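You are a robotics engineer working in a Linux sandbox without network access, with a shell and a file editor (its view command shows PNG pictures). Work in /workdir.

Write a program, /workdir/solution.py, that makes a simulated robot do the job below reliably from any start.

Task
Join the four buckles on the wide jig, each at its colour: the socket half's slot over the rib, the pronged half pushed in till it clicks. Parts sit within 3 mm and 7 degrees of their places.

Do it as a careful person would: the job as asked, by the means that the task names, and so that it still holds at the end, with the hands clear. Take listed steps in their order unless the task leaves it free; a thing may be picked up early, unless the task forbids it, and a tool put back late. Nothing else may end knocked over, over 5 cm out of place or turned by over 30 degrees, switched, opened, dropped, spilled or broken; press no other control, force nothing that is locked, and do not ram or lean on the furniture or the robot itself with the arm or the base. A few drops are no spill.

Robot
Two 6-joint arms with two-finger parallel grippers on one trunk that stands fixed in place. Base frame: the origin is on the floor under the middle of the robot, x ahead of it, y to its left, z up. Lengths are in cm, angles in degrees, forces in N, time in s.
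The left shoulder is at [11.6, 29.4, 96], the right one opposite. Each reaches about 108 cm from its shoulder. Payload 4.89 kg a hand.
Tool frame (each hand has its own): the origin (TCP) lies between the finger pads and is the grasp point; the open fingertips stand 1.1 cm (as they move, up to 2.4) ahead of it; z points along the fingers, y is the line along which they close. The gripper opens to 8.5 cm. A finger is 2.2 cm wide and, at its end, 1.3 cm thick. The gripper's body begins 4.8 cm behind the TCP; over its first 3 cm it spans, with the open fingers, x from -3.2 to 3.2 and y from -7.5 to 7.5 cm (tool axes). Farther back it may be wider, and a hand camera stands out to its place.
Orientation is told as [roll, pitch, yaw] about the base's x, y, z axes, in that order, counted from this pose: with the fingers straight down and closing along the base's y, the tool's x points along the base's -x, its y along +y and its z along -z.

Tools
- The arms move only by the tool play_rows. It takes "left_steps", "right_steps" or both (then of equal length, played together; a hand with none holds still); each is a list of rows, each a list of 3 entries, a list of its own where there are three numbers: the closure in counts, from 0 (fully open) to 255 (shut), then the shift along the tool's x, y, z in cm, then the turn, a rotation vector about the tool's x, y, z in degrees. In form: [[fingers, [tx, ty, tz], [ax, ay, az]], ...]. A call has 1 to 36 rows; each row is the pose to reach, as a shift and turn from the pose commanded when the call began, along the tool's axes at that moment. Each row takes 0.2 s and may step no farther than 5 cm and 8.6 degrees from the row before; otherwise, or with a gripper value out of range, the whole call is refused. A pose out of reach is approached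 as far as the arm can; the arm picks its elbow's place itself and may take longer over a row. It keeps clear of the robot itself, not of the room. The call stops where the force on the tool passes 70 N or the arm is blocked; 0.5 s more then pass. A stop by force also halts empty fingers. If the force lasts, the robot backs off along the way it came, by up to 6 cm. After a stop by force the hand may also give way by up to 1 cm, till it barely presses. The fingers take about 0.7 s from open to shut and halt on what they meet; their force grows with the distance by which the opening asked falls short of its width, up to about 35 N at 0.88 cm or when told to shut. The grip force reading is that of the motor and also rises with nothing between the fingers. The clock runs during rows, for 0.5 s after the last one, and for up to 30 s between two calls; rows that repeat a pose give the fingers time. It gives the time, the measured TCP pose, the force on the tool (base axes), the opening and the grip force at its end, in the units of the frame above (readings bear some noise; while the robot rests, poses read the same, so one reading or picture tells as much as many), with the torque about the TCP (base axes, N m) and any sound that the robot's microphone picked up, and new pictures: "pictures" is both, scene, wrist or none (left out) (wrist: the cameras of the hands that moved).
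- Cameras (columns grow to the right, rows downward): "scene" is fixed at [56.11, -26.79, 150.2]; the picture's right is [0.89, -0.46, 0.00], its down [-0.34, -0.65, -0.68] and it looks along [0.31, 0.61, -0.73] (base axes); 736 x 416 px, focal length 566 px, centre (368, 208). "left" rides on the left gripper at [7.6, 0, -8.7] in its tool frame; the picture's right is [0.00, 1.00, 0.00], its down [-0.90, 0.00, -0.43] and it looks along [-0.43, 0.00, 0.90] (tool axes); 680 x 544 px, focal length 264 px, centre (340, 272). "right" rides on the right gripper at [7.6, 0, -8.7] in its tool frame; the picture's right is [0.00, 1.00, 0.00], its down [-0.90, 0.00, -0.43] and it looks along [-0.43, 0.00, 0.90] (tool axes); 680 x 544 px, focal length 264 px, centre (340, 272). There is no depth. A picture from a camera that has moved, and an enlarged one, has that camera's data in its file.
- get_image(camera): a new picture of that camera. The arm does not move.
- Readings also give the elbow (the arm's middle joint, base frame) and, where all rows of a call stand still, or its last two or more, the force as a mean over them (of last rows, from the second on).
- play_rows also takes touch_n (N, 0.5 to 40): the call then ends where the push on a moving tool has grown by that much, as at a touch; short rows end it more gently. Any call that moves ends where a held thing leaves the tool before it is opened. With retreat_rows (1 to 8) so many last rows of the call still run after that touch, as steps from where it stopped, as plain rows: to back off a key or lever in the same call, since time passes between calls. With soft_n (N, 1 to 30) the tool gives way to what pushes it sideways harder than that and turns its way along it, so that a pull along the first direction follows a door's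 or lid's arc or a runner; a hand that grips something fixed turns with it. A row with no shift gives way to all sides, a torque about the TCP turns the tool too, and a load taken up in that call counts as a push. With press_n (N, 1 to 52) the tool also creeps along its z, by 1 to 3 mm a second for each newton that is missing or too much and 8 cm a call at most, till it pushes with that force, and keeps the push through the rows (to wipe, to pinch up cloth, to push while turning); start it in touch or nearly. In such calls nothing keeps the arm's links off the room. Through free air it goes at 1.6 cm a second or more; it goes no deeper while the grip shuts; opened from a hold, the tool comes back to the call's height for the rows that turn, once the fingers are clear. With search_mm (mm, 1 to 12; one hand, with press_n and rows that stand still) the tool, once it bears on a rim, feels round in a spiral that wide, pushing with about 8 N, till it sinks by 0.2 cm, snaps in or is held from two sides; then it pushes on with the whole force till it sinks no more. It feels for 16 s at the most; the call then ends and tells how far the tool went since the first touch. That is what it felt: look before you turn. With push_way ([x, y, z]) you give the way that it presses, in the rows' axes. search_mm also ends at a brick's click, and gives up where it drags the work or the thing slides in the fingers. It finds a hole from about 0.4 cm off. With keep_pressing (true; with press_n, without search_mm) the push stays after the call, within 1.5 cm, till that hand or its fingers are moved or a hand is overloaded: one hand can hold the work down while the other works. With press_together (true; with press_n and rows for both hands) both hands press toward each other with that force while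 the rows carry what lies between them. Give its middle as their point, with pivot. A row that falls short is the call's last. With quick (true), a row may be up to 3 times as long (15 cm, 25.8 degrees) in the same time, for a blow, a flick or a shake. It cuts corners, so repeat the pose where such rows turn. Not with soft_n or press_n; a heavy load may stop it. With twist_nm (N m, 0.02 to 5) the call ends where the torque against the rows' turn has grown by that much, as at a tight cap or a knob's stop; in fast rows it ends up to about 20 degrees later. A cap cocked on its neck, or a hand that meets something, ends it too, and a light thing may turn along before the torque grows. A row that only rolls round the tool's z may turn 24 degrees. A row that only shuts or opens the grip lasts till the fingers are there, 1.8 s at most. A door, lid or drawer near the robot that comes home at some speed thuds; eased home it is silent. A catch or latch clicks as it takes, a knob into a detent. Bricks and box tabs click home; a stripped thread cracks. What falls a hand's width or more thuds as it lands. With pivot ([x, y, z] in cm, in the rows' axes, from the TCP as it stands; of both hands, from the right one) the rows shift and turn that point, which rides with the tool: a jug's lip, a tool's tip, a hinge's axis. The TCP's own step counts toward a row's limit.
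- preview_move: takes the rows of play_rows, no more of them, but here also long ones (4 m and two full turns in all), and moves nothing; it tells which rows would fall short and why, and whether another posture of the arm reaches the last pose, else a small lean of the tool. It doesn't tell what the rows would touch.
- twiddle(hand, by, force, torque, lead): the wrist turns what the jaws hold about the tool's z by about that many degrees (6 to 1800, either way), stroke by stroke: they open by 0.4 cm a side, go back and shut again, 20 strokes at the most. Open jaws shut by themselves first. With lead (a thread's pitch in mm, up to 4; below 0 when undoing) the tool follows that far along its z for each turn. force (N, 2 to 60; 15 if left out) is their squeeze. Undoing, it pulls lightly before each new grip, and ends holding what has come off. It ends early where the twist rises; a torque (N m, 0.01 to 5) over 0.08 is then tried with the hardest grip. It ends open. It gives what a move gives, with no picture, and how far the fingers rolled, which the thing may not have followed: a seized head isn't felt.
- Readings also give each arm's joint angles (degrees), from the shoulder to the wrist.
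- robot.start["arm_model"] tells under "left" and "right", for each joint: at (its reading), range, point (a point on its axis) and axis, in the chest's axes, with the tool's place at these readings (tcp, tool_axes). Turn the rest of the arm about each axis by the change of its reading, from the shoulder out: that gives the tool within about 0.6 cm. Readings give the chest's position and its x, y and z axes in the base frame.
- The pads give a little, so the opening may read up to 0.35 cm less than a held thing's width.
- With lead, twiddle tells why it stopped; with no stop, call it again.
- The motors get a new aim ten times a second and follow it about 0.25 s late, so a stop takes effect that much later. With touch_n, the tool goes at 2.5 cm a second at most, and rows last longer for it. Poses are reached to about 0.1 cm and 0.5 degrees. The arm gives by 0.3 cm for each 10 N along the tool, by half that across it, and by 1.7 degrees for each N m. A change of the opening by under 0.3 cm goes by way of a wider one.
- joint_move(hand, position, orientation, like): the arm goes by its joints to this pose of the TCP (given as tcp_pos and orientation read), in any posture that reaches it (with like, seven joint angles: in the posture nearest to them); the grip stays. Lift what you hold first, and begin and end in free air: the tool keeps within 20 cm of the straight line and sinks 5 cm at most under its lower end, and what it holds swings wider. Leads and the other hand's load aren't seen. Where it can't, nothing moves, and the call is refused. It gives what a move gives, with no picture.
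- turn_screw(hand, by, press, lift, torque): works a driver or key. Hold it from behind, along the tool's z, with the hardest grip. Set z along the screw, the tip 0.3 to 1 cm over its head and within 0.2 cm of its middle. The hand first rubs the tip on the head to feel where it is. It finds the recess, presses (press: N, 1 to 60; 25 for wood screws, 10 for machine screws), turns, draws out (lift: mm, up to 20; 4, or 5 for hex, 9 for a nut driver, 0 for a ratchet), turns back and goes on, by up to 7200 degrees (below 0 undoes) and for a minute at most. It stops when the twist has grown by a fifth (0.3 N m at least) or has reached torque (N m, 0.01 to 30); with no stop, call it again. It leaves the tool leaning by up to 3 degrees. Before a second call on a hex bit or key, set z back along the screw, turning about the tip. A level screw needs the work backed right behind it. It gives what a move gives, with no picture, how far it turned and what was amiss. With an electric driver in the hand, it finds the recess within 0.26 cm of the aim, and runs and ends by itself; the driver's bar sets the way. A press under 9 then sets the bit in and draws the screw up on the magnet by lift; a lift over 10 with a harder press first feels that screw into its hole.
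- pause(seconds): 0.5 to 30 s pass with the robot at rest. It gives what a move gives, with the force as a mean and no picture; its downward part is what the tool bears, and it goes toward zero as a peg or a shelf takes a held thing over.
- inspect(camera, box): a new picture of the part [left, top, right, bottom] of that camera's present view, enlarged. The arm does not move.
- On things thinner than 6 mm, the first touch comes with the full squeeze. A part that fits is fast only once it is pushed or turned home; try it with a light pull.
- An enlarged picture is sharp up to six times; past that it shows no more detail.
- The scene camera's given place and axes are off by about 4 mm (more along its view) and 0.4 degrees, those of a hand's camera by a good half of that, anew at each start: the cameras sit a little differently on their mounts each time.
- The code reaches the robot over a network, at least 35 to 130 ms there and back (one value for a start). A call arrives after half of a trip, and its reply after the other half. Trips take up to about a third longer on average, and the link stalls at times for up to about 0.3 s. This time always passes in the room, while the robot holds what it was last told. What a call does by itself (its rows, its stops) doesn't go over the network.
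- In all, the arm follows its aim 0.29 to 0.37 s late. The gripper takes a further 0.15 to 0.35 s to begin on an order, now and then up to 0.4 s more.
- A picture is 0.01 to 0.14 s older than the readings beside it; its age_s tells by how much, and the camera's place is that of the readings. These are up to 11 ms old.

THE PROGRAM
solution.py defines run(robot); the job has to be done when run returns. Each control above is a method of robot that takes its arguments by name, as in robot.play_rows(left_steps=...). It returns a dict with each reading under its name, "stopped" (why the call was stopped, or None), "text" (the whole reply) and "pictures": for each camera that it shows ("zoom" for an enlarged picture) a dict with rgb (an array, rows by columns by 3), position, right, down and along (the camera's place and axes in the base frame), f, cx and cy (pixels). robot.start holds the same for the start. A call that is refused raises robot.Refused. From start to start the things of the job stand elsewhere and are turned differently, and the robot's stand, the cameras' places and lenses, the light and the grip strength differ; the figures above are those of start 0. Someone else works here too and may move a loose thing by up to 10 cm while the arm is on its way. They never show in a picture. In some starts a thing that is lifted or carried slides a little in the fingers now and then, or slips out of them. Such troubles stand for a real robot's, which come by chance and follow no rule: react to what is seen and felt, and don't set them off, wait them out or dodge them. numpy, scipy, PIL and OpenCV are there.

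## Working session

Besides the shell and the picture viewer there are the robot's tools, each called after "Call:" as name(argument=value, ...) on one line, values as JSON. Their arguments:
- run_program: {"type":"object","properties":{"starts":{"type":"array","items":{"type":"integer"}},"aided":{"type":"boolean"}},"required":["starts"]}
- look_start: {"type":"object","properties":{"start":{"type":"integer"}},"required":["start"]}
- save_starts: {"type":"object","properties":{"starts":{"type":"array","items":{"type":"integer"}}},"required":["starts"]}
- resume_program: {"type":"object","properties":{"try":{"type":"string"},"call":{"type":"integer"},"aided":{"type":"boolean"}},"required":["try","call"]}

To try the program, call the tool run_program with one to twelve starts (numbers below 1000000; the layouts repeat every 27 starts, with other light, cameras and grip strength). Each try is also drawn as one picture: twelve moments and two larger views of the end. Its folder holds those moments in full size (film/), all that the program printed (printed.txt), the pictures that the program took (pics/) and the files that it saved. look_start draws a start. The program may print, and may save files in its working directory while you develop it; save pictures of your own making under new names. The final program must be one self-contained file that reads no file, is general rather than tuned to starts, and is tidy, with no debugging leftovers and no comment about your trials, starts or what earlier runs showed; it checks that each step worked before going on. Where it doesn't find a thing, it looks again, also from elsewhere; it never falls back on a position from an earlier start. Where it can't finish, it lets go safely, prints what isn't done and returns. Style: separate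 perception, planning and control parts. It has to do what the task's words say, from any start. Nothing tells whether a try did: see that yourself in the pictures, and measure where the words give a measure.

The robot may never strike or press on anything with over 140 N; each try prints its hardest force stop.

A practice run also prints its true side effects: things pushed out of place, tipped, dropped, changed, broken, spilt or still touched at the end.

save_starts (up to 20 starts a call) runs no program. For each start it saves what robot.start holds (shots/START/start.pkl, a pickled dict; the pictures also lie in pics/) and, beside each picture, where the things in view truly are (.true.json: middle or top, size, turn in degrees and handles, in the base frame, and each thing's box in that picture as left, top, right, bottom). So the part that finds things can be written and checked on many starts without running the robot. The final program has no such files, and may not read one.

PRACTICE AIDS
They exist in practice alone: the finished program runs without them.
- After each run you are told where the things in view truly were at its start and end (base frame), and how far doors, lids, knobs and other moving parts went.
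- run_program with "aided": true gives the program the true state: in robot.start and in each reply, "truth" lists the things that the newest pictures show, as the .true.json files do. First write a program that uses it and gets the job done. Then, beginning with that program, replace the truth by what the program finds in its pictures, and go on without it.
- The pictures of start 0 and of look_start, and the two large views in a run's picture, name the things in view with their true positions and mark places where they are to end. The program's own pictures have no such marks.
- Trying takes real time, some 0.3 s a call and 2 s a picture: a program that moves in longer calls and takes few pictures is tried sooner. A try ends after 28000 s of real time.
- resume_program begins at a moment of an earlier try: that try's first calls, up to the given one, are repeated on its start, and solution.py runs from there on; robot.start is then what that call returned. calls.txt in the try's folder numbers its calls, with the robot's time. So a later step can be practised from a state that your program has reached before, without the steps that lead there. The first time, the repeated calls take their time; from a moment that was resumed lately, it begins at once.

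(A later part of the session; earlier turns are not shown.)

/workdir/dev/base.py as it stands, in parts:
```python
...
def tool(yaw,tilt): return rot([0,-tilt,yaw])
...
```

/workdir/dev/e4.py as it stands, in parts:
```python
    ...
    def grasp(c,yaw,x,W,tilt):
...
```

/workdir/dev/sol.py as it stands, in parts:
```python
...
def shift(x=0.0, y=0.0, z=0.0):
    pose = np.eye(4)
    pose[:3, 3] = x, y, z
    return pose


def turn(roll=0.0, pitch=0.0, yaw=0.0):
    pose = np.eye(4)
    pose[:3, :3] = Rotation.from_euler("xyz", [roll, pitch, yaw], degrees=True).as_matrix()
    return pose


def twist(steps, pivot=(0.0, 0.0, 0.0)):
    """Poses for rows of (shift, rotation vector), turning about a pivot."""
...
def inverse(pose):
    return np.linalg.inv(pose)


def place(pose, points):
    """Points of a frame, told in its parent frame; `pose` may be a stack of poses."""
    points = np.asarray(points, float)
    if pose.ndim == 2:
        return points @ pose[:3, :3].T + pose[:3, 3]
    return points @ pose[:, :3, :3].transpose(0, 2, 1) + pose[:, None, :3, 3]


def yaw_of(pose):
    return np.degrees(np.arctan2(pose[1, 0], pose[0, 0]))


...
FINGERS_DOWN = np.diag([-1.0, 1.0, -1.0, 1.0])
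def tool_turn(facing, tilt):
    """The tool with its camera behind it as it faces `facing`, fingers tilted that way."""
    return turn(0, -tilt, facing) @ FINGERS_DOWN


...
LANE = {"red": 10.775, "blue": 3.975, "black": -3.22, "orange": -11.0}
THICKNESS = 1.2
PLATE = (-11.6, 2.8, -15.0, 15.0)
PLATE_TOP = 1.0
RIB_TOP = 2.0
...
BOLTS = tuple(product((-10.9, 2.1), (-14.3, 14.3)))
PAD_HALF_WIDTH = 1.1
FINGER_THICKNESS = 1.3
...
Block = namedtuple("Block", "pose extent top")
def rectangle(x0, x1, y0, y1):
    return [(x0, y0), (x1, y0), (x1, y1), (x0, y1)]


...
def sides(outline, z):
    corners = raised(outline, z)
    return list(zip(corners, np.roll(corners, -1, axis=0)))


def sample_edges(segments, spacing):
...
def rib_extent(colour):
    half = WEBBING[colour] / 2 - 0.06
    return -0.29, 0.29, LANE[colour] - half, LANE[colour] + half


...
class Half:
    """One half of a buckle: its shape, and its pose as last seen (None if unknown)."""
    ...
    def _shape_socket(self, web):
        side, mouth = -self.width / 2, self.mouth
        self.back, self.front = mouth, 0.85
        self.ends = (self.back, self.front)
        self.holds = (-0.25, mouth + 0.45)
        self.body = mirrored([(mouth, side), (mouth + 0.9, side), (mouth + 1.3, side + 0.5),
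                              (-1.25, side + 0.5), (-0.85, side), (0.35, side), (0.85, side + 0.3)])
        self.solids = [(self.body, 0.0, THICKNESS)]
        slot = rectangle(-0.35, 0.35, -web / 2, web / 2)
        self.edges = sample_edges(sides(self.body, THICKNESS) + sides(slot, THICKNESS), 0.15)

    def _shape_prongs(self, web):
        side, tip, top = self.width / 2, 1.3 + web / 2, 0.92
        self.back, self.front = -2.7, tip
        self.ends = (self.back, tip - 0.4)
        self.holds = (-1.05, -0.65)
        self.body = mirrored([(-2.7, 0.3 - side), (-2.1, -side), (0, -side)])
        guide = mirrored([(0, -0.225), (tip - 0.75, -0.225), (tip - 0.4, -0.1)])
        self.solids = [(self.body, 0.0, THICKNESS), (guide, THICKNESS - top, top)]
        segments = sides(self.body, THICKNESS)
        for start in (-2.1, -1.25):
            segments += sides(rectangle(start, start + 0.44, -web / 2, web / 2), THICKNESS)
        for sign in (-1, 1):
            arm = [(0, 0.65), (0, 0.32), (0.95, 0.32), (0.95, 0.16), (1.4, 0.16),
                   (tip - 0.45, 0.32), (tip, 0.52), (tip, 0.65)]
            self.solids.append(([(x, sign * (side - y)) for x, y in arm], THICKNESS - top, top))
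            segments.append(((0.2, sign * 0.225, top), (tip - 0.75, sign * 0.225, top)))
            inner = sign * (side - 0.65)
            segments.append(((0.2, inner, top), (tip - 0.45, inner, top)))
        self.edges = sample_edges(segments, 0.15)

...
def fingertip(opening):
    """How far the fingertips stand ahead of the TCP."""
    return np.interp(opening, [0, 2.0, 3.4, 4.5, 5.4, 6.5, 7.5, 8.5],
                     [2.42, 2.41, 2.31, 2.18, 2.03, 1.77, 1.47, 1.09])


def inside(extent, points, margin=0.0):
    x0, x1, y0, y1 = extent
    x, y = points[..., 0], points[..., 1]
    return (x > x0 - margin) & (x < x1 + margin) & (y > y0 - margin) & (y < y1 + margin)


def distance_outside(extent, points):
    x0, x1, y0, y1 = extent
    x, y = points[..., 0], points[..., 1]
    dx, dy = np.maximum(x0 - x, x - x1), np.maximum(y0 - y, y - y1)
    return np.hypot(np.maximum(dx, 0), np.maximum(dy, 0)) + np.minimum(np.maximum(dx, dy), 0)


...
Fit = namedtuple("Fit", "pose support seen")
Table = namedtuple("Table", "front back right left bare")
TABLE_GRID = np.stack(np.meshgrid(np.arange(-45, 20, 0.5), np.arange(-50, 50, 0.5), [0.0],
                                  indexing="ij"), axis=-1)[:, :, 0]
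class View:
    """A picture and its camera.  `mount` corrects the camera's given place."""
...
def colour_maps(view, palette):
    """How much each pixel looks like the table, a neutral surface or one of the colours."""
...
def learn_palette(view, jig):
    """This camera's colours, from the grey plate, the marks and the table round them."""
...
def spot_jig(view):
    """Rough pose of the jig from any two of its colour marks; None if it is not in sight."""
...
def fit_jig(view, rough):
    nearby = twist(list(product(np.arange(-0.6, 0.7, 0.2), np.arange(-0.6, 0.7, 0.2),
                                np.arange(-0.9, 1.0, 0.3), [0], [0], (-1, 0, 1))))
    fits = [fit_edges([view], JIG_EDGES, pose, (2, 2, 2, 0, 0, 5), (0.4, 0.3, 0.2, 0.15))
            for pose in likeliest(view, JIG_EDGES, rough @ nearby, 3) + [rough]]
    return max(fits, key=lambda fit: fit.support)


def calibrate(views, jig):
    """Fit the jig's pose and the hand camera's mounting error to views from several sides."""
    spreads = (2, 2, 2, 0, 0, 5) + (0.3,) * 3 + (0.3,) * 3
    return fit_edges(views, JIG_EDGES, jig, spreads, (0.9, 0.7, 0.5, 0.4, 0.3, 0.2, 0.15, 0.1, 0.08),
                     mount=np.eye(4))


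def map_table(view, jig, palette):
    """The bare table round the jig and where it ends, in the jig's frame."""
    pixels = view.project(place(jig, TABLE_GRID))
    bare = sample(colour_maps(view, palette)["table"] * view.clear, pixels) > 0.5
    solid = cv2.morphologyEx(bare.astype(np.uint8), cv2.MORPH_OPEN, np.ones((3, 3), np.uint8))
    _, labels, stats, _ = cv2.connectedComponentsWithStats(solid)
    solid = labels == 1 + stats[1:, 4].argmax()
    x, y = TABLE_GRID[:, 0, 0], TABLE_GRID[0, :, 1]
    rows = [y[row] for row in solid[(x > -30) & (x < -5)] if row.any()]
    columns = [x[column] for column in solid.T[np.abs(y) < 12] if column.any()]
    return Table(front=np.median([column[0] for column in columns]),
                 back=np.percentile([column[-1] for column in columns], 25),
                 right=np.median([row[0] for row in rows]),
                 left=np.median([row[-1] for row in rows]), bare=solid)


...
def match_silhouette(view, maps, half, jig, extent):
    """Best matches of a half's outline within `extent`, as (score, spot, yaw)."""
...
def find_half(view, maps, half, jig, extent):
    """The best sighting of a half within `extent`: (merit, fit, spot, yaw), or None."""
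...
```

View /workdir/dev/m1.png

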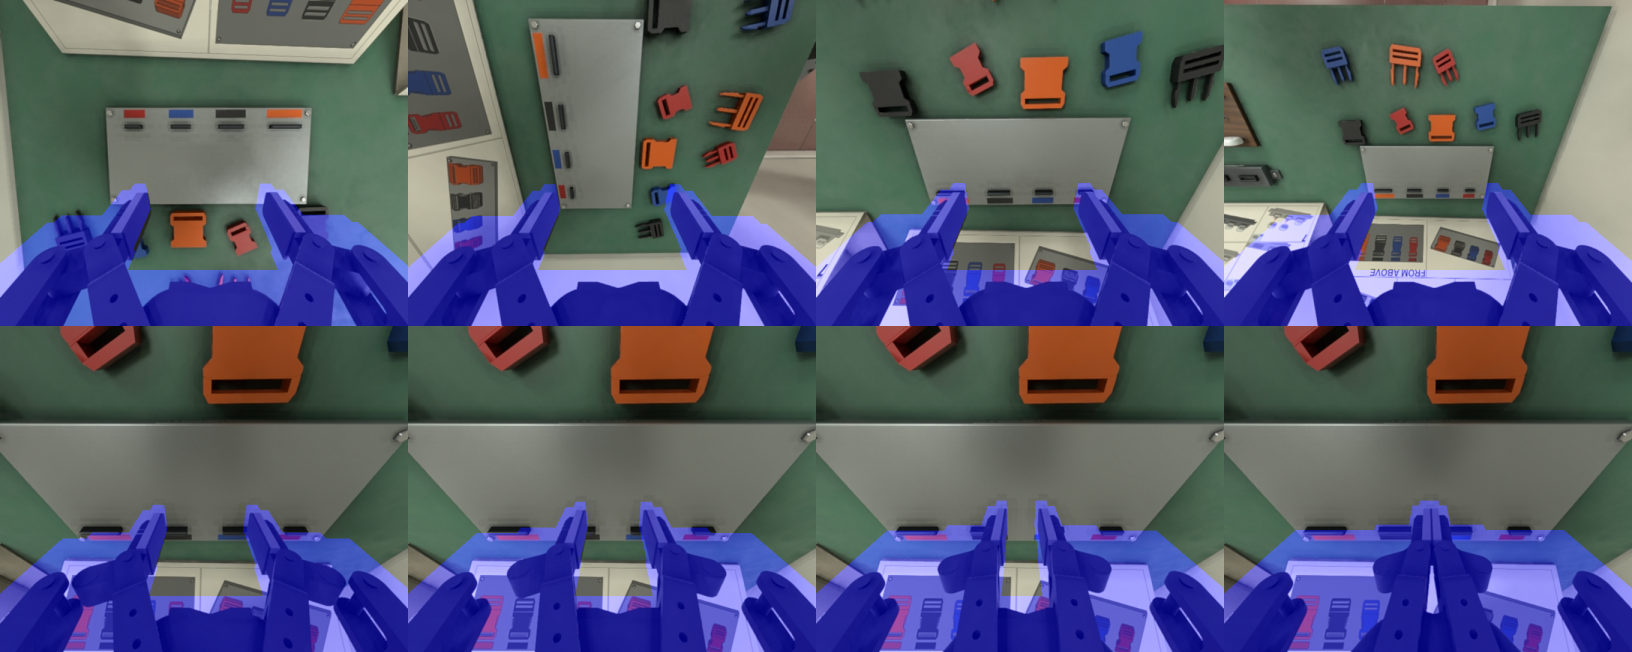

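```bash
cd /workdir/dev; cat > t3.py <<'E'
import pickle,json
from sol import *
L={}
for i in range(27):
    s=pickle.load(open(f'../shots/{i}/start.pkl','rb'))
    T={}
    for c in ['scene','left','right']:
        for t in json.load(open(f'../shots/{i}/pics/000_{c}.true.json'))['things']: T[(t['name'],t['size'][0])]=t
    b=T[('lock parts board',22.0)]; tab=shift(*b['centre'][:2],0)@turn(yaw=b['yaw']+90)@shift(-77.8,21.2,0)
    jig=tab@shift(95.6,27.4,74)
    parts={}
    for (n,w),t in T.items():
        if 'buckle' in n:
            col={3.4:'red',3.9:'blue',4.7:'black',5.4:'orange'}[w]; kind='socket' if 'socket' in n else 'pronged'
            h=Half(col,kind); parts[col,kind]=shift(*t['centre'])@turn(yaw=t['yaw']+90)@shift(*-h.middle)
    L[i]=dict(jig=jig,parts=parts,start={k:v for k,v in s.items() if k not in('pictures','text')})
    print(i,jig[:2,3].round(1),round(yaw_of(jig)),len(parts),'L',s['left_tcp_pos'],s['left_orientation'],'R',s['right_tcp_pos'],s['right_orientation'],place(inverse(jig),[s['left_tcp_pos'],s['right_tcp_pos']]).round().tolist())
pickle.dump(L,open('layouts.pkl','wb'))
print(L[0]['start']['arm_model'])
E
python3 t3.py
cat > t4.py <<'E'
import pickle,time
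from sol import *
S=pickle.load(open('../runs/006_start14/saved.pkl','rb'))
L=pickle.load(open('layouts.pkl','rb'))[14]
def V(n,mount=None):
    p=S[n]; return View(p,shift(*p['tcp'])@turn(*p['ori'])@FINGERS_DOWN,p['op'],mount)
v=V('jig3'); f=fit_jig(v,spot_jig(v)); pal=learn_palette(v,f.pose)
c,m=calibrate([V(f'jig{k}') for k in range(4)],f.pose); jig=c.pose
v=V('jig3',m); maps=colour_maps(v,pal)
for (col,kind),P in L['parts'].items():
    h=Half(col,kind); t=time.time()
    r=find_half(v,maps,h,jig,(-34,5,-36,29))
    if r is None: print(col,kind,None); continue
    d=inverse(P)@r[1].pose
    print(col,kind,round(r[0],2),round(r[1].support,2),round(r[1].seen,2),d[:3,3].round(2),round(yaw_of(d),1),round(time.time()-t,2), [round(x[0],2) for x in match_silhouette(v,maps,h,jig,(-34,5,-36,29))])
for n,p in S.items():
    if 'part' in p:
        col={3.4:'red',3.9:'blue',4.7:'black',5.4:'orange'}[p['part']['size'][0]]; kind='socket' if n[0]=='s' else 'pronged'
        h=Half(col,kind); P=L['parts'][col,kind]; v=V(n,m); t=time.time(); maps=colour_maps(v,pal)
        x,y=place(inverse(jig)@P,h.middle)[:2]
        r=find_half(v,maps,h,jig,(x-2,x+2,y-2,y+2))
        if r is None: print(n,None); continue
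        d=inverse(P)@r[1].pose
        print(n,round(r[0],2),round(r[1].support,2),round(r[1].seen,2),d[:3,3].round(2),round(yaw_of(d),1),round(time.time()-t,2))
E
python3 t4.py
```

```text
0 [95.6 27.4] 0 8 L [46.39, 45.08, 98.59] [0.0, 0.0, 0.0] R [56.04, 0.35, 106.38] [0.1, 0.0, -0.1] [[-49.0, 18.0, 25.0], [-40.0, -27.0, 32.0]]
1 [ 94.1 -41.1] -45 8 L [64.6, 2.87, 98.48] [0.0, 0.0, 0.0] R [53.91, -54.06, 106.12] [0.0, 0.0, 0.0] [[-52.0, 10.0, 24.0], [-19.0, -38.0, 32.0]]
2 [ 90.6 -44.7] -45 8 L [56.0, 2.35, 105.82] [0.0, 0.0, 0.0] R [55.11, -57.89, 105.59] [0.0, 0.0, 0.0] [[-58.0, 9.0, 32.0], [-16.0, -34.0, 32.0]]
3 [95.6 27.4] 0 8 L [47.97, 44.66, 100.22] [0.0, 0.0, 0.0] R [55.94, -2.98, 108.08] [0.1, 0.0, -0.1] [[-48.0, 17.0, 26.0], [-40.0, -30.0, 34.0]]
4 [ 94.1 -41.1] -45 8 L [55.86, 4.5, 102.45] [0.0, 0.0, 0.0] R [52.43, -44.47, 107.51] [0.0, 0.0, 0.0] [[-59.0, 5.0, 28.0], [-27.0, -32.0, 34.0]]
5 [ 94.1 -41.1] -45 8 L [56.02, 2.28, 108.17] [0.0, 0.0, 0.0] R [57.37, -51.95, 100.04] [0.0, 0.0, 0.0] [[-58.0, 4.0, 34.0], [-18.0, -34.0, 26.0]]
6 [ 94.1 -41.1] -45 8 L [56.05, 0.57, 108.1] [0.0, 0.0, 0.0] R [54.11, -45.69, 102.2] [0.0, 0.0, 0.0] [[-56.0, 3.0, 34.0], [-25.0, -31.0, 28.0]]
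7 [ 94.1 -41.1] -45 8 L [56.04, 0.68, 102.07] [0.0, 0.0, 0.0] R [58.68, -49.34, 107.84] [0.0, 0.0, 0.0] [[-56.0, 3.0, 28.0], [-19.0, -31.0, 34.0]]
8 [95.6 27.4] 0 8 L [43.37, 35.51, 101.41] [0.0, -0.1, -0.1] R [55.15, -10.11, 105.73] [0.1, 0.0, -0.1] [[-52.0, 8.0, 27.0], [-40.0, -38.0, 32.0]]
9 [ 97.6 -37.6] -45 8 L [55.59, 7.14, 106.78] [0.0, 0.0, 0.0] R [53.82, -43.41, 98.04] [0.0, 0.0, 0.0] [[-61.0, 2.0, 33.0], [-27.0, -35.0, 24.0]]
10 [ 97.6 -37.6] -45 8 L [55.92, 3.62, 102.29] [0.0, 0.0, 0.0] R [50.82, -38.14, 106.11] [0.0, 0.0, 0.0] [[-59.0, -0.0, 28.0], [-33.0, -33.0, 32.0]]
11 [ 94.1 -41.1] -45 8 L [55.63, 6.83, 105.93] [0.0, 0.0, 0.0] R [51.59, -47.07, 107.98] [0.0, 0.0, 0.0] [[-61.0, 7.0, 32.0], [-26.0, -34.0, 34.0]]
12 [ 94.1 -41.1] -45 8 L [64.22, 7.74, 100.54] [0.0, 0.0, 0.0] R [49.89, -40.14, 99.2] [0.0, 0.0, 0.0] [[-56.0, 13.0, 27.0], [-32.0, -31.0, 25.0]]
13 [95.6 27.4] 0 8 L [53.24, 39.61, 101.09] [0.0, 0.0, 0.0] R [56.04, -0.5, 106.42] [0.1, 0.0, -0.1] [[-42.0, 12.0, 27.0], [-40.0, -28.0, 32.0]]
14 [ 87.  -48.2] -45 8 L [55.76, -5.66, 101.9] [0.0, 0.0, 0.0] R [41.61, -47.79, 107.94] [0.0, 0.0, 0.0] [[-52.0, 8.0, 28.0], [-32.0, -32.0, 34.0]]
15 [ 87.  -48.2] -45 8 L [55.89, -4.25, 106.24] [0.0, 0.0, 0.0] R [47.86, -56.22, 103.5] [0.0, 0.0, 0.0] [[-53.0, 9.0, 32.0], [-22.0, -33.0, 30.0]]
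16 [ 94.1 -41.1] -45 8 L [64.52, 4.42, 98.43] [0.0, 0.0, 0.0] R [55.55, -46.19, 103.29] [0.0, 0.0, 0.0] [[-53.0, 11.0, 24.0], [-24.0, -31.0, 29.0]]
17 [ 94.1 -41.1] -45 8 L [55.73, 5.94, 103.59] [0.0, 0.0, 0.0] R [49.5, -35.49, 105.48] [0.0, 0.0, 0.0] [[-60.0, 6.0, 30.0], [-35.0, -28.0, 31.0]]
18 [ 94.1 -41.1] -45 8 L [59.01, 9.75, 103.42] [0.0, 0.0, 0.0] R [60.58, -45.3, 108.87] [0.0, 0.0, 0.0] [[-61.0, 11.0, 29.0], [-21.0, -27.0, 35.0]]
19 [95.6 27.4] 0 8 L [43.24, 35.7, 108.59] [0.0, -0.1, 0.0] R [56.01, -2.41, 100.32] [0.0, 0.0, 0.0] [[-52.0, 8.0, 35.0], [-40.0, -30.0, 26.0]]
20 [ 94.1 -41.1] -45 8 L [65.87, 4.73, 98.17] [0.0, 0.0, 0.0] R [48.96, -53.6, 108.95] [0.0, 0.0, 0.0] [[-52.0, 12.0, 24.0], [-23.0, -41.0, 35.0]]
21 [ 87.  -48.2] -45 8 L [56.04, 1.64, 100.89] [0.0, 0.0, 0.0] R [53.09, -57.45, 104.25] [0.0, 0.0, 0.0] [[-57.0, 13.0, 27.0], [-17.0, -30.0, 30.0]]
22 [ 94.1 -41.1] -45 8 L [62.35, 1.82, 99.43] [0.0, 0.0, 0.0] R [49.21, -55.34, 106.2] [0.0, 0.0, 0.0] [[-53.0, 8.0, 25.0], [-22.0, -42.0, 32.0]]
23 [ 94.1 -41.1] -45 8 L [55.35, 8.83, 100.44] [0.0, 0.0, 0.0] R [41.46, -43.01, 102.99] [-0.1, -0.1, 0.0] [[-63.0, 8.0, 26.0], [-36.0, -39.0, 29.0]]
24 [ 94.1 -41.1] -45 8 L [55.44, 8.27, 101.5] [0.0, 0.0, 0.0] R [49.39, -39.99, 106.61] [0.0, 0.0, 0.0] [[-62.0, 8.0, 28.0], [-32.0, -31.0, 33.0]]
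25 [ 87.  -48.2] -45 8 L [56.05, -0.58, 98.46] [0.0, 0.0, 0.0] R [37.76, -49.73, 102.26] [0.0, 0.0, 0.0] [[-56.0, 12.0, 24.0], [-34.0, -36.0, 28.0]]
26 [ 94.1 -41.1] -45 8 L [55.42, 8.36, 107.75] [0.0, 0.0, 0.0] R [60.79, -47.94, 105.73] [0.0, 0.0, 0.0] [[-62.0, 8.0, 34.0], [-19.0, -28.0, 32.0]]
{'left': {'at': [-23.74, -10.94, 0.0, 123.32, 112.4, 89.96, -23.75], 'range': [[-170.0, 170.0], [-95.0, 112.0], [0.0, 0.0], [2.0, 164.0], [-66.0, 273.0], [-170.0, 170.0], [-175.0, 175.0]], 'point': [[6.0, 42.0, 0.0], [11.56, 29.37, 0.0], [11.56, 29.37, 0.0], [-1.1, 38.11, 41.73], [32.08, 52.71, 26.8], [37.19, 41.08, 26.8], [46.35, 45.1, 16.8]], 'axis': [[0.0, 0.0, -1.0], [-0.4026, 0.9154, 0.0], [0.0, 0.0, 0.0], [-0.4026, 0.9154, 0.0], [0.4026, -0.9154, 0.0], [0.9154, 0.4026, 0.0002], [-0.0005, 0.0005, 1.0]], 'slides': [False, False, False, False, False, False, False], 'tcp': [46.36, 45.1, 2.6], 'tool_axes': [[-1.0, 0.0002, -0.0005], [0.0002, 1.0, -0.0005], [0.0005, -0.0005, -1.0]]}, 'right': {'at': [28.46, 21.09, 0.0, 76.33, 97.46, 89.95, 28.5], 'range': [[-170.0, 170.0], [-95.0, 112.0], [0.0, 0.0], [2.0, 164.0], [-66.0, 273.0], [-170.0, 170.0], [-175.0, 175.0]], 'point': [[6.0, -42.0, 0.0], [-0.58, -29.87, 0.0], [-0.58, -29.87, 0.0], [19.11, -34.1, 39.65], [53.28, -15.57, 34.59], [47.23, -4.41, 34.59], [56.03, 0.37, 24.6]], 'axis': [[0.0, 0.0, 1.0], [-0.4766, 0.8791, 0.0], [0.0, 0.0, 0.0], [-0.4766, 0.8791, 0.0], [0.4766, -0.8791, 0.0], [-0.8791, -0.4766, -0.0007], [0.0003, 0.001, -1.0]], 'slides': [False, False, False, False, False, False, False], 'tcp': [56.03, 0.38, 10.39], 'tool_axes': [[-1.0, 0.0007, -0.0003], [0.0007, 1.0, 0.001], [0.0003, 0.001, -1.0]]}}
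red socket 1.9 1.0 1.0 [-0.04 -0.03 -0.04] 0.5 0.42 [0.9, 0.81, 0.68, 0.64]
blue socket 1.89 1.0 1.0 [ 0.01 -0.09 -0.04] 0.4 0.63 [0.89, 0.84, 0.75, 0.7]
black socket 1.72 0.89 1.0 [-0.01 -0.05 -0.04] 0.3 0.89 [0.83, 0.8, 0.63, 0.63]
orange socket 1.9 0.98 1.0 [ 0.04 -0.13 -0.04] -0.2 0.67 [0.92, 0.88, 0.81, 0.8]
red pronged 1.79 1.0 1.0 [ 0.01 -0.07 -0.04] -0.5 0.59 [0.79, 0.63, 0.59, 0.59]
blue pronged 1.83 1.0 1.0 [-0.02 -0.04 -0.04] -0.6 0.56 [0.83, 0.64, 0.58, 0.57]
black pronged 1.5 0.8 1.0 [ 0.08 -0.1  -0.04] 0.7 1.56 [0.7, 0.56, 0.54, 0.54]
orange pronged 1.84 1.0 1.0 [-0.01 -0.11 -0.04] 0.2 0.46 [0.84, 0.63, 0.58, 0.55]
s34_0 1.85 1.0 1.0 [ 0.03 -0.02 -0.04] 0.1 0.33
s34_1 1.92 1.0 1.0 [ 0.02 -0.01 -0.04] 0.1 0.32
s34_2 1.85 1.0 1.0 [-0.02 -0.01 -0.04] 0.1 0.33
s34_3 1.85 1.0 1.0 [-0.04 -0.01 -0.04] 0.1 0.35
s39_0 1.87 1.0 1.0 [-0.02 -0.07 -0.04] 0.2 0.34
s39_1 1.93 1.0 1.0 [-0.02 -0.03 -0.04] 0.2 0.34
s39_2 1.91 1.0 1.0 [-0.09 -0.07 -0.04] 0.1 0.33
s39_3 1.9 1.0 1.0 [-0.1  -0.07 -0.04] 0.2 0.33
s47_0 1.82 1.0 1.0 [ 0.07 -0.08 -0.04] 0.2 0.61
s47_1 1.9 1.0 1.0 [ 0.07 -0.05 -0.04] 0.3 0.48
s47_2 1.75 0.96 1.0 [ 0.02 -0.07 -0.04] 0.2 0.66
s47_3 1.81 1.0 1.0 [-0.01 -0.1  -0.04] 0.2 0.66
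s54_0 1.89 1.0 1.0 [ 0.03 -0.13 -0.04] -0.4 0.68
s54_1 1.94 1.0 1.0 [ 0.04 -0.09 -0.04] -0.4 0.66
s54_2 1.91 1.0 1.0 [-0.02 -0.11 -0.04] -0.4 0.66
s54_3 1.91 1.0 1.0 [-0.03 -0.12 -0.04] -0.5 0.59
p34_0 1.79 0.99 1.0 [-0.02 -0.05 -0.04] -0.5 0.28
p34_1 1.85 0.99 1.0 [-0.   -0.03 -0.04] -0.4 0.29
p34_2 1.83 1.0 1.0 [-0.05 -0.06 -0.04] -0.4 0.28
p34_3 1.84 1.0 1.0 [-0.06 -0.09 -0.04] -0.4 0.27
p39_0 1.72 1.0 1.0 [ 0.03 -0.09 -0.04] -0.5 0.3
p39_1 1.85 1.0 1.0 [ 0.02 -0.08 -0.04] -0.4 0.28
p39_2 1.86 1.0 1.0 [-0.01 -0.08 -0.04] -0.4 0.29
p39_3 1.86 1.0 1.0 [-0.04 -0.11 -0.04] -0.5 0.29
p47_1 1.73 1.0 1.0 [ 0.   -0.05 -0.04] 0.1 0.34
p47_2 1.63 0.97 1.0 [-0.07 -0.04 -0.04] 0.0 0.29
p47_3 1.69 0.99 1.0 [-0.1  -0.1  -0.04] -0.1 0.3
p54_0 1.75 1.0 1.0 [ 0.02 -0.13 -0.04] 0.2 0.31
p54_1 1.87 0.99 1.0 [ 0.03 -0.13 -0.04] 0.2 0.42
p54_2 1.88 1.0 1.0 [-0.04 -0.11 -0.04] 0.2 0.39
p54_3 1.88 1.0 1.0 [-0.04 -0.15 -0.04] 0.2 0.32
```

```bash
cd /workdir; python3 - <<'E'
import re
p='src/a_model.py'; s=open(p).read()
s=s.replace("self.holds = (-1.05, -0.65)","self.holds = (-1.4,)")
s=s.replace('''        segments = sides(self.body, THICKNESS)
        for start in (-2.1, -1.25):
            segments += sides(rectangle(start, start + 0.44, -web / 2, web / 2), THICKNESS)
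''','''        segments = sides(self.body, THICKNESS)
        for start in (-2.1, -1.25):
            segments += sides(rectangle(start, start + 0.44, -web / 2, web / 2), THICKNESS)
        self.joined_edges = sample_edges(segments, 0.15)
''')
s=s.replace('''        self.edges = sample_edges(sides(self.body, THICKNESS) + sides(slot, THICKNESS), 0.15)
''','''        self.edges = sample_edges(sides(self.body, THICKNESS) + sides(slot, THICKNESS), 0.15)
        self.joined_edges = self.edges
''')
open(p,'w').write(s)
p='src/b_perception.py'; s=open(p).read()
s=s.replace('"front back right left bare"','"front right left bare"')
s=s.replace('''                 back=np.percentile([column[-1] for column in columns], 25),
''','')
open(p,'w').write(s)
E
cat > src/c_planning.py <<'E'
# ======================================================================================
# Planning
# ======================================================================================

ARM_SIDE = {"left": 1, "right": -1}
ARM_BASE = {hand: np.array([6.0, 42.0 * side, 96.0]) for hand, side in ARM_SIDE.items()}
LONGEST_STRETCH = 80.8
WIDEST_ROLL = 170
CAMERA = np.array([7.6, 0.0, -8.7])
HAND_BALLS = np.array([(8.2, 0, -10, 3.2), (0, 0, -8, 3.7), (0, 0, -14, 4.2), (0, 0, -24.2, 5)]
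                      + [(0, y, -6.5, 2.2) for y in (-5.5, 5.5)])
HEADROOM = 2.6
BEHIND_JIG = PLATE[1] + 3.5
TRAVEL_HEIGHT = 4.0
CARRY_HEIGHT = 2.6
APPROACH_PLAY = 1.3
RELEASE_PLAY = 0.9
LEAST_FINGER_ROOM = 0.1

Posture = namedtuple("Posture", "stretch heading roll balls")
Grasp = namedtuple("Grasp", "tool width lengthwise cost")
Plan = namedtuple("Plan", "grasp goal final")


def above(pose, height):
    return shift(z=height) @ pose


# ---- the arm and the room round it ---------------------------------------------------


def posture(hand, poses):
    """How the arm stands at a stack of tool poses; `balls` (x, y, z, radius) enclose its end."""
    side, fingers = ARM_SIDE[hand], poses[:, :3, 2]
    wrist = poses[:, :3, 3] - 24.2 * fingers - ARM_BASE[hand]
    heading = np.arctan2(wrist[:, 1], wrist[:, 0]) + side * np.arcsin(
        13.4 / np.maximum(np.hypot(wrist[:, 0], wrist[:, 1]), 13.4))
    across = np.column_stack([-np.sin(heading), np.cos(heading), np.zeros(len(poses))])
    link = np.cross(fingers, across)
    link /= np.linalg.norm(link, axis=1, keepdims=True)
    joint = wrist - 10 * link
    forearm = joint + side * 13.4 * across
    roll = np.arctan2((link * poses[:, :3, 1]).sum(1), -(link * poses[:, :3, 0]).sum(1))
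    housings = ARM_BASE[hand] + np.stack([joint, forearm], axis=1)
    centres = np.concatenate([housings, place(poses, HAND_BALLS[:, :3])], axis=1)
    radii = np.broadcast_to(np.append([5.0, 5.5], HAND_BALLS[:, 3]), centres.shape[:2])
    return Posture(np.linalg.norm(forearm, axis=1), np.degrees(heading), np.degrees(roll),
                   np.dstack([centres, radii]))


def lean_and_yaw(hand, pose):
    """A tool's lean as a rotation vector, and its yaw counted the way the wrist rolls."""
    axis = np.cross([0, 0, -1], pose[:3, 2])
    lean = axis * np.arccos(np.clip(-pose[2, 2], -1, 1)) / max(np.linalg.norm(axis), 1e-9)
    yaw = yaw_of(Rotation.from_rotvec(-lean).as_matrix() @ (pose @ FINGERS_DOWN)[:3, :3])
    arm = posture(hand, pose[None])
    return np.degrees(lean), yaw + 360 * np.round((arm.heading[0] - arm.roll[0] - yaw) / 360)


def glide(hand, start, goal, step):
    """Poses on the straight way to a goal, turning without passing the wrist's limit."""
    a, b = (np.hstack([pose[:3, 3], *lean_and_yaw(hand, pose)]) for pose in (start, goal))
    change = b - a
    angle = np.linalg.norm(change[3:6]) + abs(change[6])
    count = int(max(np.linalg.norm(change[:3]) / step, angle / 8.0)) + 1
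    states = a + np.linspace(0, 1, count + 1)[1:, None] * change
    yaws = twist(np.column_stack([np.zeros((count, 5)), states[:, 6]]))
    return twist(states[:, :6]) @ yaws @ FINGERS_DOWN


def drawn_in(hand, pose, radius=45.0):
    """The same tool pose, pulled back toward the arm's own base."""
    reach = (pose[:3, 3] - ARM_BASE[hand]) * [1, 1, 0]
    return shift(*reach * min(0.0, radius / np.linalg.norm(reach) - 1)) @ pose


class Workspace:
    """Where one arm may go: in its reach, over the table, short of what stands round it."""

    def __init__(self, hand, jig, table=None):
        self.hand, self.jig, self.table = hand, jig, table

    def slack(self, poses):
        """Room to the nearest limit at each tool pose; below zero the pose is barred."""
        arm = posture(self.hand, poses)
        to_jig = inverse(self.jig)
        x, y, z = np.moveaxis(place(to_jig, arm.balls[..., :3]), -1, 0)
        radius = arm.balls[..., 3]
        rooms = [BEHIND_JIG - x - radius, 2 * (z - radius - HEADROOM)]
        base = place(to_jig, ARM_BASE[self.hand])[1]
        if self.table is not None:
            # A wall may rise from a side of the table unless the arm itself comes from there.
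            for edge, way in ((self.table.left, 1), (self.table.right, -1)):
                if way * (edge - base) > 0:
                    rooms.append(way * (edge - y) - radius)
        return np.min([room.min(axis=1) for room in rooms]
                      + [LONGEST_STRETCH - arm.stretch, (WIDEST_ROLL - abs(arm.roll)) / 5], axis=0)

    def route(self, start, goal):
        """Waypoints to a goal, by way of the table's middle if need be; None if there are none."""
        least = min(0.0, self.slack(np.array([start, goal])).min()) - 0.15
        ways = [[goal]]
        for x, y in ((-16, 0), (-22, 0), (-22, -10)):
            height = min(start[2, 3], goal[2, 3]) + 2 - self.jig[2, 3]
            hub = place(self.jig, (x, y, max(height, 9.0)))
            ways.append([shift(*hub - pose[:3, 3]) @ pose for pose in (start, goal)] + [goal])
        for way in ways:
            legs = [glide(self.hand, a, b, 2.0) for a, b in zip([start] + way, way)]
            if self.slack(np.concatenate(legs)).min() > least:
                return way
        return None

    def viewpoint(self, target, distance, turns):
        """The first tool pose, of these (facing, tilt), that has a jig point well in view."""
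        sight = CAMERA + distance * np.array([-0.26, 0.0, 0.966])
        poses = np.array([self.jig @ shift(*target) @ tool_turn(*angles) @ shift(*-sight)
                          for angles in turns])
        return next(iter(poses[self.slack(poses) > 0.5]), None)


# ---- room for the fingers ------------------------------------------------------------


def jig_blocks(jig):
    bolts = [Block(jig, (x - 0.45, x + 0.45, y - 0.45, y + 0.45), jig[2, 3] + BOLT_TOP)
             for x, y in BOLTS]
    ribs = [Block(jig, rib_extent(colour), jig[2, 3] + RIB_TOP) for colour in LANE]
    return [Block(jig, PLATE, jig[2, 3] + PLATE_TOP)] + bolts + ribs


@lru_cache(maxsize=None)
def finger_points(width, play):
    """Points on the fingers, in the tool's frame, as they shut from `play` wider onto `width`."""
    points = []
    for opening in (width, width + play):
        for depth, thickness in ((0, 0.75), (0.35, 1.0), (0.7, FINGER_THICKNESS),
                                 (1.4, FINGER_THICKNESS), (2.2, FINGER_THICKNESS)):
            points += product(np.linspace(-PAD_HALF_WIDTH, PAD_HALF_WIDTH, 5),
                              np.outer((-1, 1), (opening / 2, opening / 2 + thickness)).ravel(),
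                              [fingertip(opening) - depth])
    return np.array(points)


def finger_room(jig, blocks, tool, width, play):
    """The fingers' least distance from these blocks and the table; heights count double."""
    points = place(tool, finger_points(width, play))
    rooms = [2 * (points[:, 2].min() - jig[2, 3])]
    for block in blocks:
        beside = distance_outside(block.extent, place(inverse(block.pose), points))
        rooms.append(np.maximum(beside, 2 * (points[:, 2] - block.top)).min())
    return min(rooms)


# ---- grasps --------------------------------------------------------------------------


def grasp_at(middle, facing, tilt, width, floor):
    """Tool pose whose pads bear on `middle` and end `floor` above the half's underside."""
    rotation = tool_turn(facing, tilt)
    pad = place(rotation, list(product(np.linspace(-PAD_HALF_WIDTH, PAD_HALF_WIDTH, 23), [0],
                                       fingertip(width) - np.linspace(0, 2, 21))))
    rise = floor - pad[:, 2].min()
    bearing = pad[pad[:, 2] + rise < THICKNESS].mean(axis=0)
    return shift(middle - bearing[0], -bearing[1], rise) @ rotation


@lru_cache(maxsize=None)
def grasps(half):
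    """All ways to hold a half, the most wanted first."""
    holds = [(hold, facing, half.width, 0.8 * rank)
             for rank, hold in enumerate(half.holds) for facing in (0, 180)]
    holds += [(np.mean(half.ends), facing, np.ptp(half.ends), 2.0) for facing in (-90, 90)]
    found = [Grasp(grasp_at(middle, facing, tilt, width, floor), width, facing % 180 != 0,
                   cost + abs(tilt + 20) / 50 + 4 * (floor - 0.25))
             for middle, facing, width, cost in holds
             for tilt in range(-45, 26, 5) for floor in (0.25, 0.55)]
    return sorted(found, key=lambda grasp: grasp.cost)


def entry(half):
    """Where a pronged half stands before its push, in the frame of its home."""
    return shift(-half.front - 0.3)


class Planner:
    """Chooses how to hold a half and where to take it."""

    def __init__(self, space, halves):
        self.space, self.jig, self.halves = space, space.jig, halves

    def blocks(self, half):
        return jig_blocks(self.jig) + [other.block() for other in self.halves
                                       if other is not half and other.pose is not None]

    def costs(self, half, pose, play, allowed):
        """What each allowed grasp costs with the half at this pose; infinite if it cannot be."""
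        options = grasps(half)
        tools = pose @ np.array([grasp.tool for grasp in options])
        slack = np.minimum(self.space.slack(tools), self.space.slack(above(tools, TRAVEL_HEIGHT)))
        middle = place(pose, half.middle)
        near = [block for block in self.blocks(half) if block.pose is not None and
                distance_outside(block.extent, place(inverse(block.pose), middle)) < 8]
        costs = np.full(len(options), np.inf)
        for k in np.flatnonzero((slack > 0) & allowed):
            room = finger_room(self.jig, near, tools[k], options[k].width, play)
            if room > LEAST_FINGER_ROOM:
                costs[k] = 5 * max(0, 0.45 - room) + 0.4 * max(0, 2 - slack[k])
        return costs

    def fitting_costs(self, half):
        """What each grasp costs when the half is brought home with it."""
        home = half.home(self.jig)
        own = np.array([grasp.cost for grasp in grasps(half)])
        if half.kind == "socket":
            return own + self.costs(half, home, RELEASE_PLAY, True)
        sideways = np.array([not grasp.lengthwise for grasp in grasps(half)])
        tools = home @ np.array([grasp.tool for grasp in grasps(half)])
        reached = self.space.slack(above(tools, TRAVEL_HEIGHT)) > 0.3
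        return own + self.costs(half, home @ entry(half), 0.0, sideways & reached)

    def direct(self, half):
        """A plan that takes the half home in one grasp, or None."""
        costs = self.fitting_costs(half)
        costs += self.costs(half, half.pose, APPROACH_PLAY, np.isfinite(costs))
        if np.isfinite(costs.min()):
            return Plan(grasps(half)[costs.argmin()], half.home(self.jig), True)
        return None

    def free_spots(self, half):
        """Spots of bare table in front of the jig, the roomiest and nearest first."""
        bare = cv2.distanceTransform(self.space.table.bare.astype(np.uint8), cv2.DIST_L2, 3) / 2
        spots, room = TABLE_GRID[::4, ::4].reshape(-1, 3), bare[::4, ::4].ravel()
        for block in self.blocks(half):
            local = place(inverse(block.pose) @ self.jig, spots)
            room = np.minimum(room, distance_outside(block.extent, local))
        lane = np.array([PLATE[0] - 5, LANE[half.colour] / 2, 0])
        merit = np.minimum(room, 6.0) - 0.08 * np.linalg.norm(spots - lane, axis=1)
        wanted = (room > 4.0) & (spots[:, 0] < PLATE[0])
        return spots[wanted][np.argsort(-merit[wanted])]

    def detour(self, half):
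        """A plan that lays the half on a free spot from which it can be taken home, or None."""
        fitting = self.fitting_costs(half)
        lifting = np.array([grasp.cost for grasp in grasps(half)])
        lifting += self.costs(half, half.pose, APPROACH_PLAY, True)
        if not np.isfinite(lifting.min()):
            return None
        plans = []
        for spot in self.free_spots(half)[:60:3]:
            for yaw in (0, -25, 25, -50, 50, -90, 90):
                goal = self.jig @ shift(*spot) @ turn(yaw=yaw) @ shift(-half.middle[0])
                laying = lifting + self.costs(half, goal, RELEASE_PLAY, lifting < lifting.min() + 2)
                if np.isfinite(laying.min()):
                    onward = fitting + self.costs(half, goal, APPROACH_PLAY, fitting < fitting.min() + 1)
                    plans.append((laying.min() + onward.min() + abs(yaw) / 200, laying.argmin(), goal))
            cost, index, goal = min(plans, key=lambda plan: plan[0], default=(np.inf, None, None))
            if np.isfinite(cost):
                return Plan(grasps(half)[index], goal, False)
        return None

    def plan(self, half):
        return self.direct(half) or self.detour(half)
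E
sed -i 's/^BOLTS = /BOLT_TOP = 1.4\nBOLTS = /' src/a_model.py
cat src/*.py > dev/sol.py
cat > dev/t5.py <<'E'
import pickle,time,sys
from sol import *
L=pickle.load(open('layouts.pkl','rb'))
def desc(g):
    f=yaw_of(g.tool@FINGERS_DOWN); t=np.degrees(np.arcsin((turn(yaw=-f)@g.tool)[0,2]))
    return f"{f:.0f}/{t:.0f}/c{g.cost:.1f}"
for i,l in L.items():
    jig=l['jig']; hand=min(ARM_BASE,key=lambda h:np.linalg.norm(ARM_BASE[h]-jig[:3,3]))
    bare=inside((-35,7,-37,30),TABLE_GRID)
    sp=Workspace(hand,jig,Table(-35,-38,30,bare))
    H=[Half(c,k) for k in('socket','pronged') for c in LANE]
    for h in H: h.pose=l['parts'][h.colour,h.kind]
    pl=Planner(sp,H); out=[]; t=time.time()
    cur=jig@shift(-19,0,28)@tool_turn(0,4)
    for h in H:
        s=h.colour[:3]+h.kind[0]+':'
        for k in range(2):
            p=pl.plan(h)
            if p is None: s+='NONE'; break
            s+=desc(p.grasp)
            a=above(h.pose@p.grasp.tool,4); r1=sp.route(cur,a)
            goal=p.goal@entry(h) if p.final and h.kind!='socket' else p.goal
            cur=above(goal@p.grasp.tool,2)
            r2=sp.route(above(h.pose@p.grasp.tool,2.6),cur)
            s+=''.join('!' if r is None else '^'*(len(r)>1) for r in (r1,r2))
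            h.pose=p.goal
            if p.final: break
            s+='>'+str(place(inverse(jig)@p.goal,h.middle)[:2].round())+str(round(yaw_of(inverse(jig)@p.goal)))+'>'
        out.append(s)
    print(i,hand[0],*out,round(time.time()-t,1))
E
cd dev; python3 t5.py
```

```text
0 l reds:0/0/c0.4 blus:-90/-20/c2.0 blas:0/5/c0.5 oras:0/0/c1.2 redp:0/-10/c0.2 blup:0/-10/c0.2 blap:-90/-35/c2.3>[-19.   2.]0>0/-10/c0.2 orap:0/-5/c1.5 0.9
1 r reds:180/-30/c0.2 blus:-90/-25/c2.1 blas:180/-30/c0.2 oras:180/-35/c0.3 redp:180/-20/c0.0 blup:180/-20/c0.0 blap:180/-20/c0.0 orap:0/-15/c0.1 0.9
2 r reds:180/-30/c0.2 blus:-90/-20/c2.0 blas:0/5/c0.5 oras:180/-35/c0.3 redp:180/-20/c0.0 blup:180/-20/c0.0 blap:180/-20/c0.0 orap:0/-15/c0.1 0.8
3 l reds:0/0/c0.4 blus:-90/-30/c2.2 blas:0/15/c0.7 oras:0/10/c0.6 redp:0/-10/c0.2 blup:0/-10/c0.2 blap:0/25/c0.9 orap:0/-5/c1.5 0.7
4 r reds:180/-30/c0.2 blus:180/-30/c0.2 blas:180/-30/c0.2 oras:180/-35/c0.3 redp:180/-20/c0.0 blup:180/-20/c0.0 blap:90/20/c2.8>[-19.   2.]0>180/-20/c0.0 orap:0/-15/c0.1 1.0
5 r reds:180/-30/c0.2 blus:180/-30/c0.2 blas:180/-30/c0.2 oras:180/-35/c0.3 redp:180/-25/c0.1 blup:180/-20/c0.0 blap:180/-20/c0.0 orap:0/-15/c0.1 0.9
6 r reds:180/-30/c0.2 blus:180/-30/c0.2 blas:0/5/c0.5 oras:180/-35/c0.3 redp:180/-20/c0.0 blup:180/-20/c0.0 blap:-90/-25/c2.1>[-19.  -2.]0>180/-20/c0.0 orap:0/-15/c0.1 1.3
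7 r reds:180/-40/c0.4 blus:180/-35/c0.3 blas:180/-20/c0.8 oras:180/-35/c0.3 redp:180/-25/c0.1 blup:180/-20/c0.0 blap:180/-20/c0.0 orap:0/-15/c0.1 0.9
8 l reds:0/0/c0.4 blus:-90/-30/c2.2 blas:0/5/c0.5 oras:0/10/c0.6 redp:0/-10/c0.2 blup:0/-10/c0.2 blap:0/0/c0.4 orap:0/-5/c1.5 0.8
9 r reds:180/-45/c0.5 blus:180/-45/c0.5 blas:180/-30/c0.2 oras:180/-35/c0.3 redp:180/-30/c0.2 blup:180/-20/c0.0 blap:180/-20/c0.0 orap:0/-15/c0.1 0.8
10 r reds:180/-40/c1.2 blus:180/-40/c0.4 blas:180/-30/c0.2 oras:180/-35/c0.3 redp:180/-30/c0.2 blup:180/-20/c0.0 blap:180/-20/c0.0 orap:0/-15/c0.1 0.8
11 r reds:180/-30/c0.2 blus:180/-40/c1.2 blas:180/-30/c0.2 oras:180/-35/c0.3 redp:180/-20/c0.0 blup:180/-20/c0.0 blap:0/-10/c0.2 orap:0/-15/c0.1 1.0
12 r reds:180/-30/c0.2 blus:180/-30/c0.2 blas:0/5/c0.5 oras:180/-35/c0.3 redp:180/-20/c0.0 blup:180/-20/c0.0 blap:180/-20/c0.0 orap:0/-15/c0.1 1.0
13 l reds:0/10/c0.6 blus:-90/-20/c2.0 blas:0/5/c0.5 oras:0/0/c1.2 redp:0/-10/c0.2 blup:0/-10/c0.2 blap:0/-10/c0.2 orap:0/-5/c1.5 0.8
14 r reds:0/5/c0.5 blus:180/-30/c0.2 blas:180/-30/c0.2 oras:180/-35/c0.3 redp:180/-20/c0.0 blup:180/-20/c0.0 blap:180/-20/c0.0 orap:0/-15/c0.1 0.9
15 r reds:180/-30/c0.2 blus:180/-30/c0.2 blas:0/5/c0.5 oras:180/-40/c0.4 redp:180/-20/c0.0 blup:180/-20/c0.0 blap:-90/-35/c2.3>[-19.   2.]0>180/-20/c0.0 orap:0/-15/c0.1 1.0
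16 r reds:180/-30/c0.2 blus:-90/-25/c2.1 blas:0/5/c0.5 oras:180/-35/c0.3 redp:180/-20/c0.0 blup:180/-20/c0.0 blap:180/-20/c0.0 orap:0/-15/c0.1 0.9
17 r reds:180/-30/c0.2 blus:180/-45/c0.5 blas:180/-20/c0.8 oras:180/-35/c0.3 redp:180/-20/c0.0 blup:0/-10/c0.2 blap:180/-20/c0.0 orap:0/-15/c0.1 0.9
18 r reds:180/-30/c0.2 blus:180/-45/c1.3 blas:180/-30/c0.2 oras:180/-35/c0.3 redp:180/-20/c0.0 blup:180/-20/c0.0 blap:180/-20/c0.0 orap:0/-15/c0.1 0.8
19 l reds:0/20/c0.8 blus:-90/-25/c2.1 blas:0/5/c0.5 oras:0/10/c0.6 redp:0/-10/c0.2 blup:0/-10/c0.2 blap:0/5/c0.5 orap:0/-5/c1.5 0.8
20 r reds:180/-40/c0.4 blus:180/-30/c0.2 blas:180/-30/c0.2 oras:0/5/c0.5 redp:180/-20/c0.0 blup:180/-20/c0.0 blap:-90/-35/c2.3>[-19.   4.]0>180/-20/c0.0 orap:0/-15/c0.1 1.0
21 r reds:180/-20/c0.8 blus:-90/-20/c2.0 blas:0/-5/c1.1 oras:180/-35/c0.3 redp:180/-20/c0.0 blup:0/-10/c0.2 blap:180/-20/c0.0 orap:0/-15/c0.1 1.0
22 r reds:180/-30/c0.2 blus:180/-30/c0.2 blas:180/-30/c0.2 oras:180/-35/c0.3 redp:180/-20/c0.0 blup:180/-20/c0.0 blap:180/-35/c0.3 orap:0/-15/c0.1 1.1
23 r reds:180/-30/c0.2 blus:180/-35/c0.3 blas:180/-30/c0.2 oras:180/-20/c0.8 redp:180/-35/c0.3 blup:180/-20/c0.0 blap:180/-20/c0.0 orap:0/-15/c0.1 0.8
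24 r reds:180/-30/c0.2 blus:180/-45/c1.3 blas:180/-30/c0.2 oras:180/-35/c0.3 redp:180/-20/c0.0 blup:0/-10/c0.2 blap:180/-20/c0.0 orap:0/-15/c0.1 1.2
25 r reds:180/-30/c0.2 blus:0/5/c0.5 blas:0/5/c1.3 oras:180/-35/c0.3 redp:180/-20/c0.0 blup:180/-20/c0.0 blap:-90/-40/c2.4>[-19.  -2.]0>180/-20/c0.0 orap:0/-15/c0.1 1.8
26 r reds:180/-30/c0.2 blus:180/-30/c0.2 blas:180/-20/c0.8 oras:180/-35/c0.3 redp:180/-20/c0.0 blup:180/-20/c0.0 blap:180/-20/c0.0 orap:0/-15/c0.1 1.4
```

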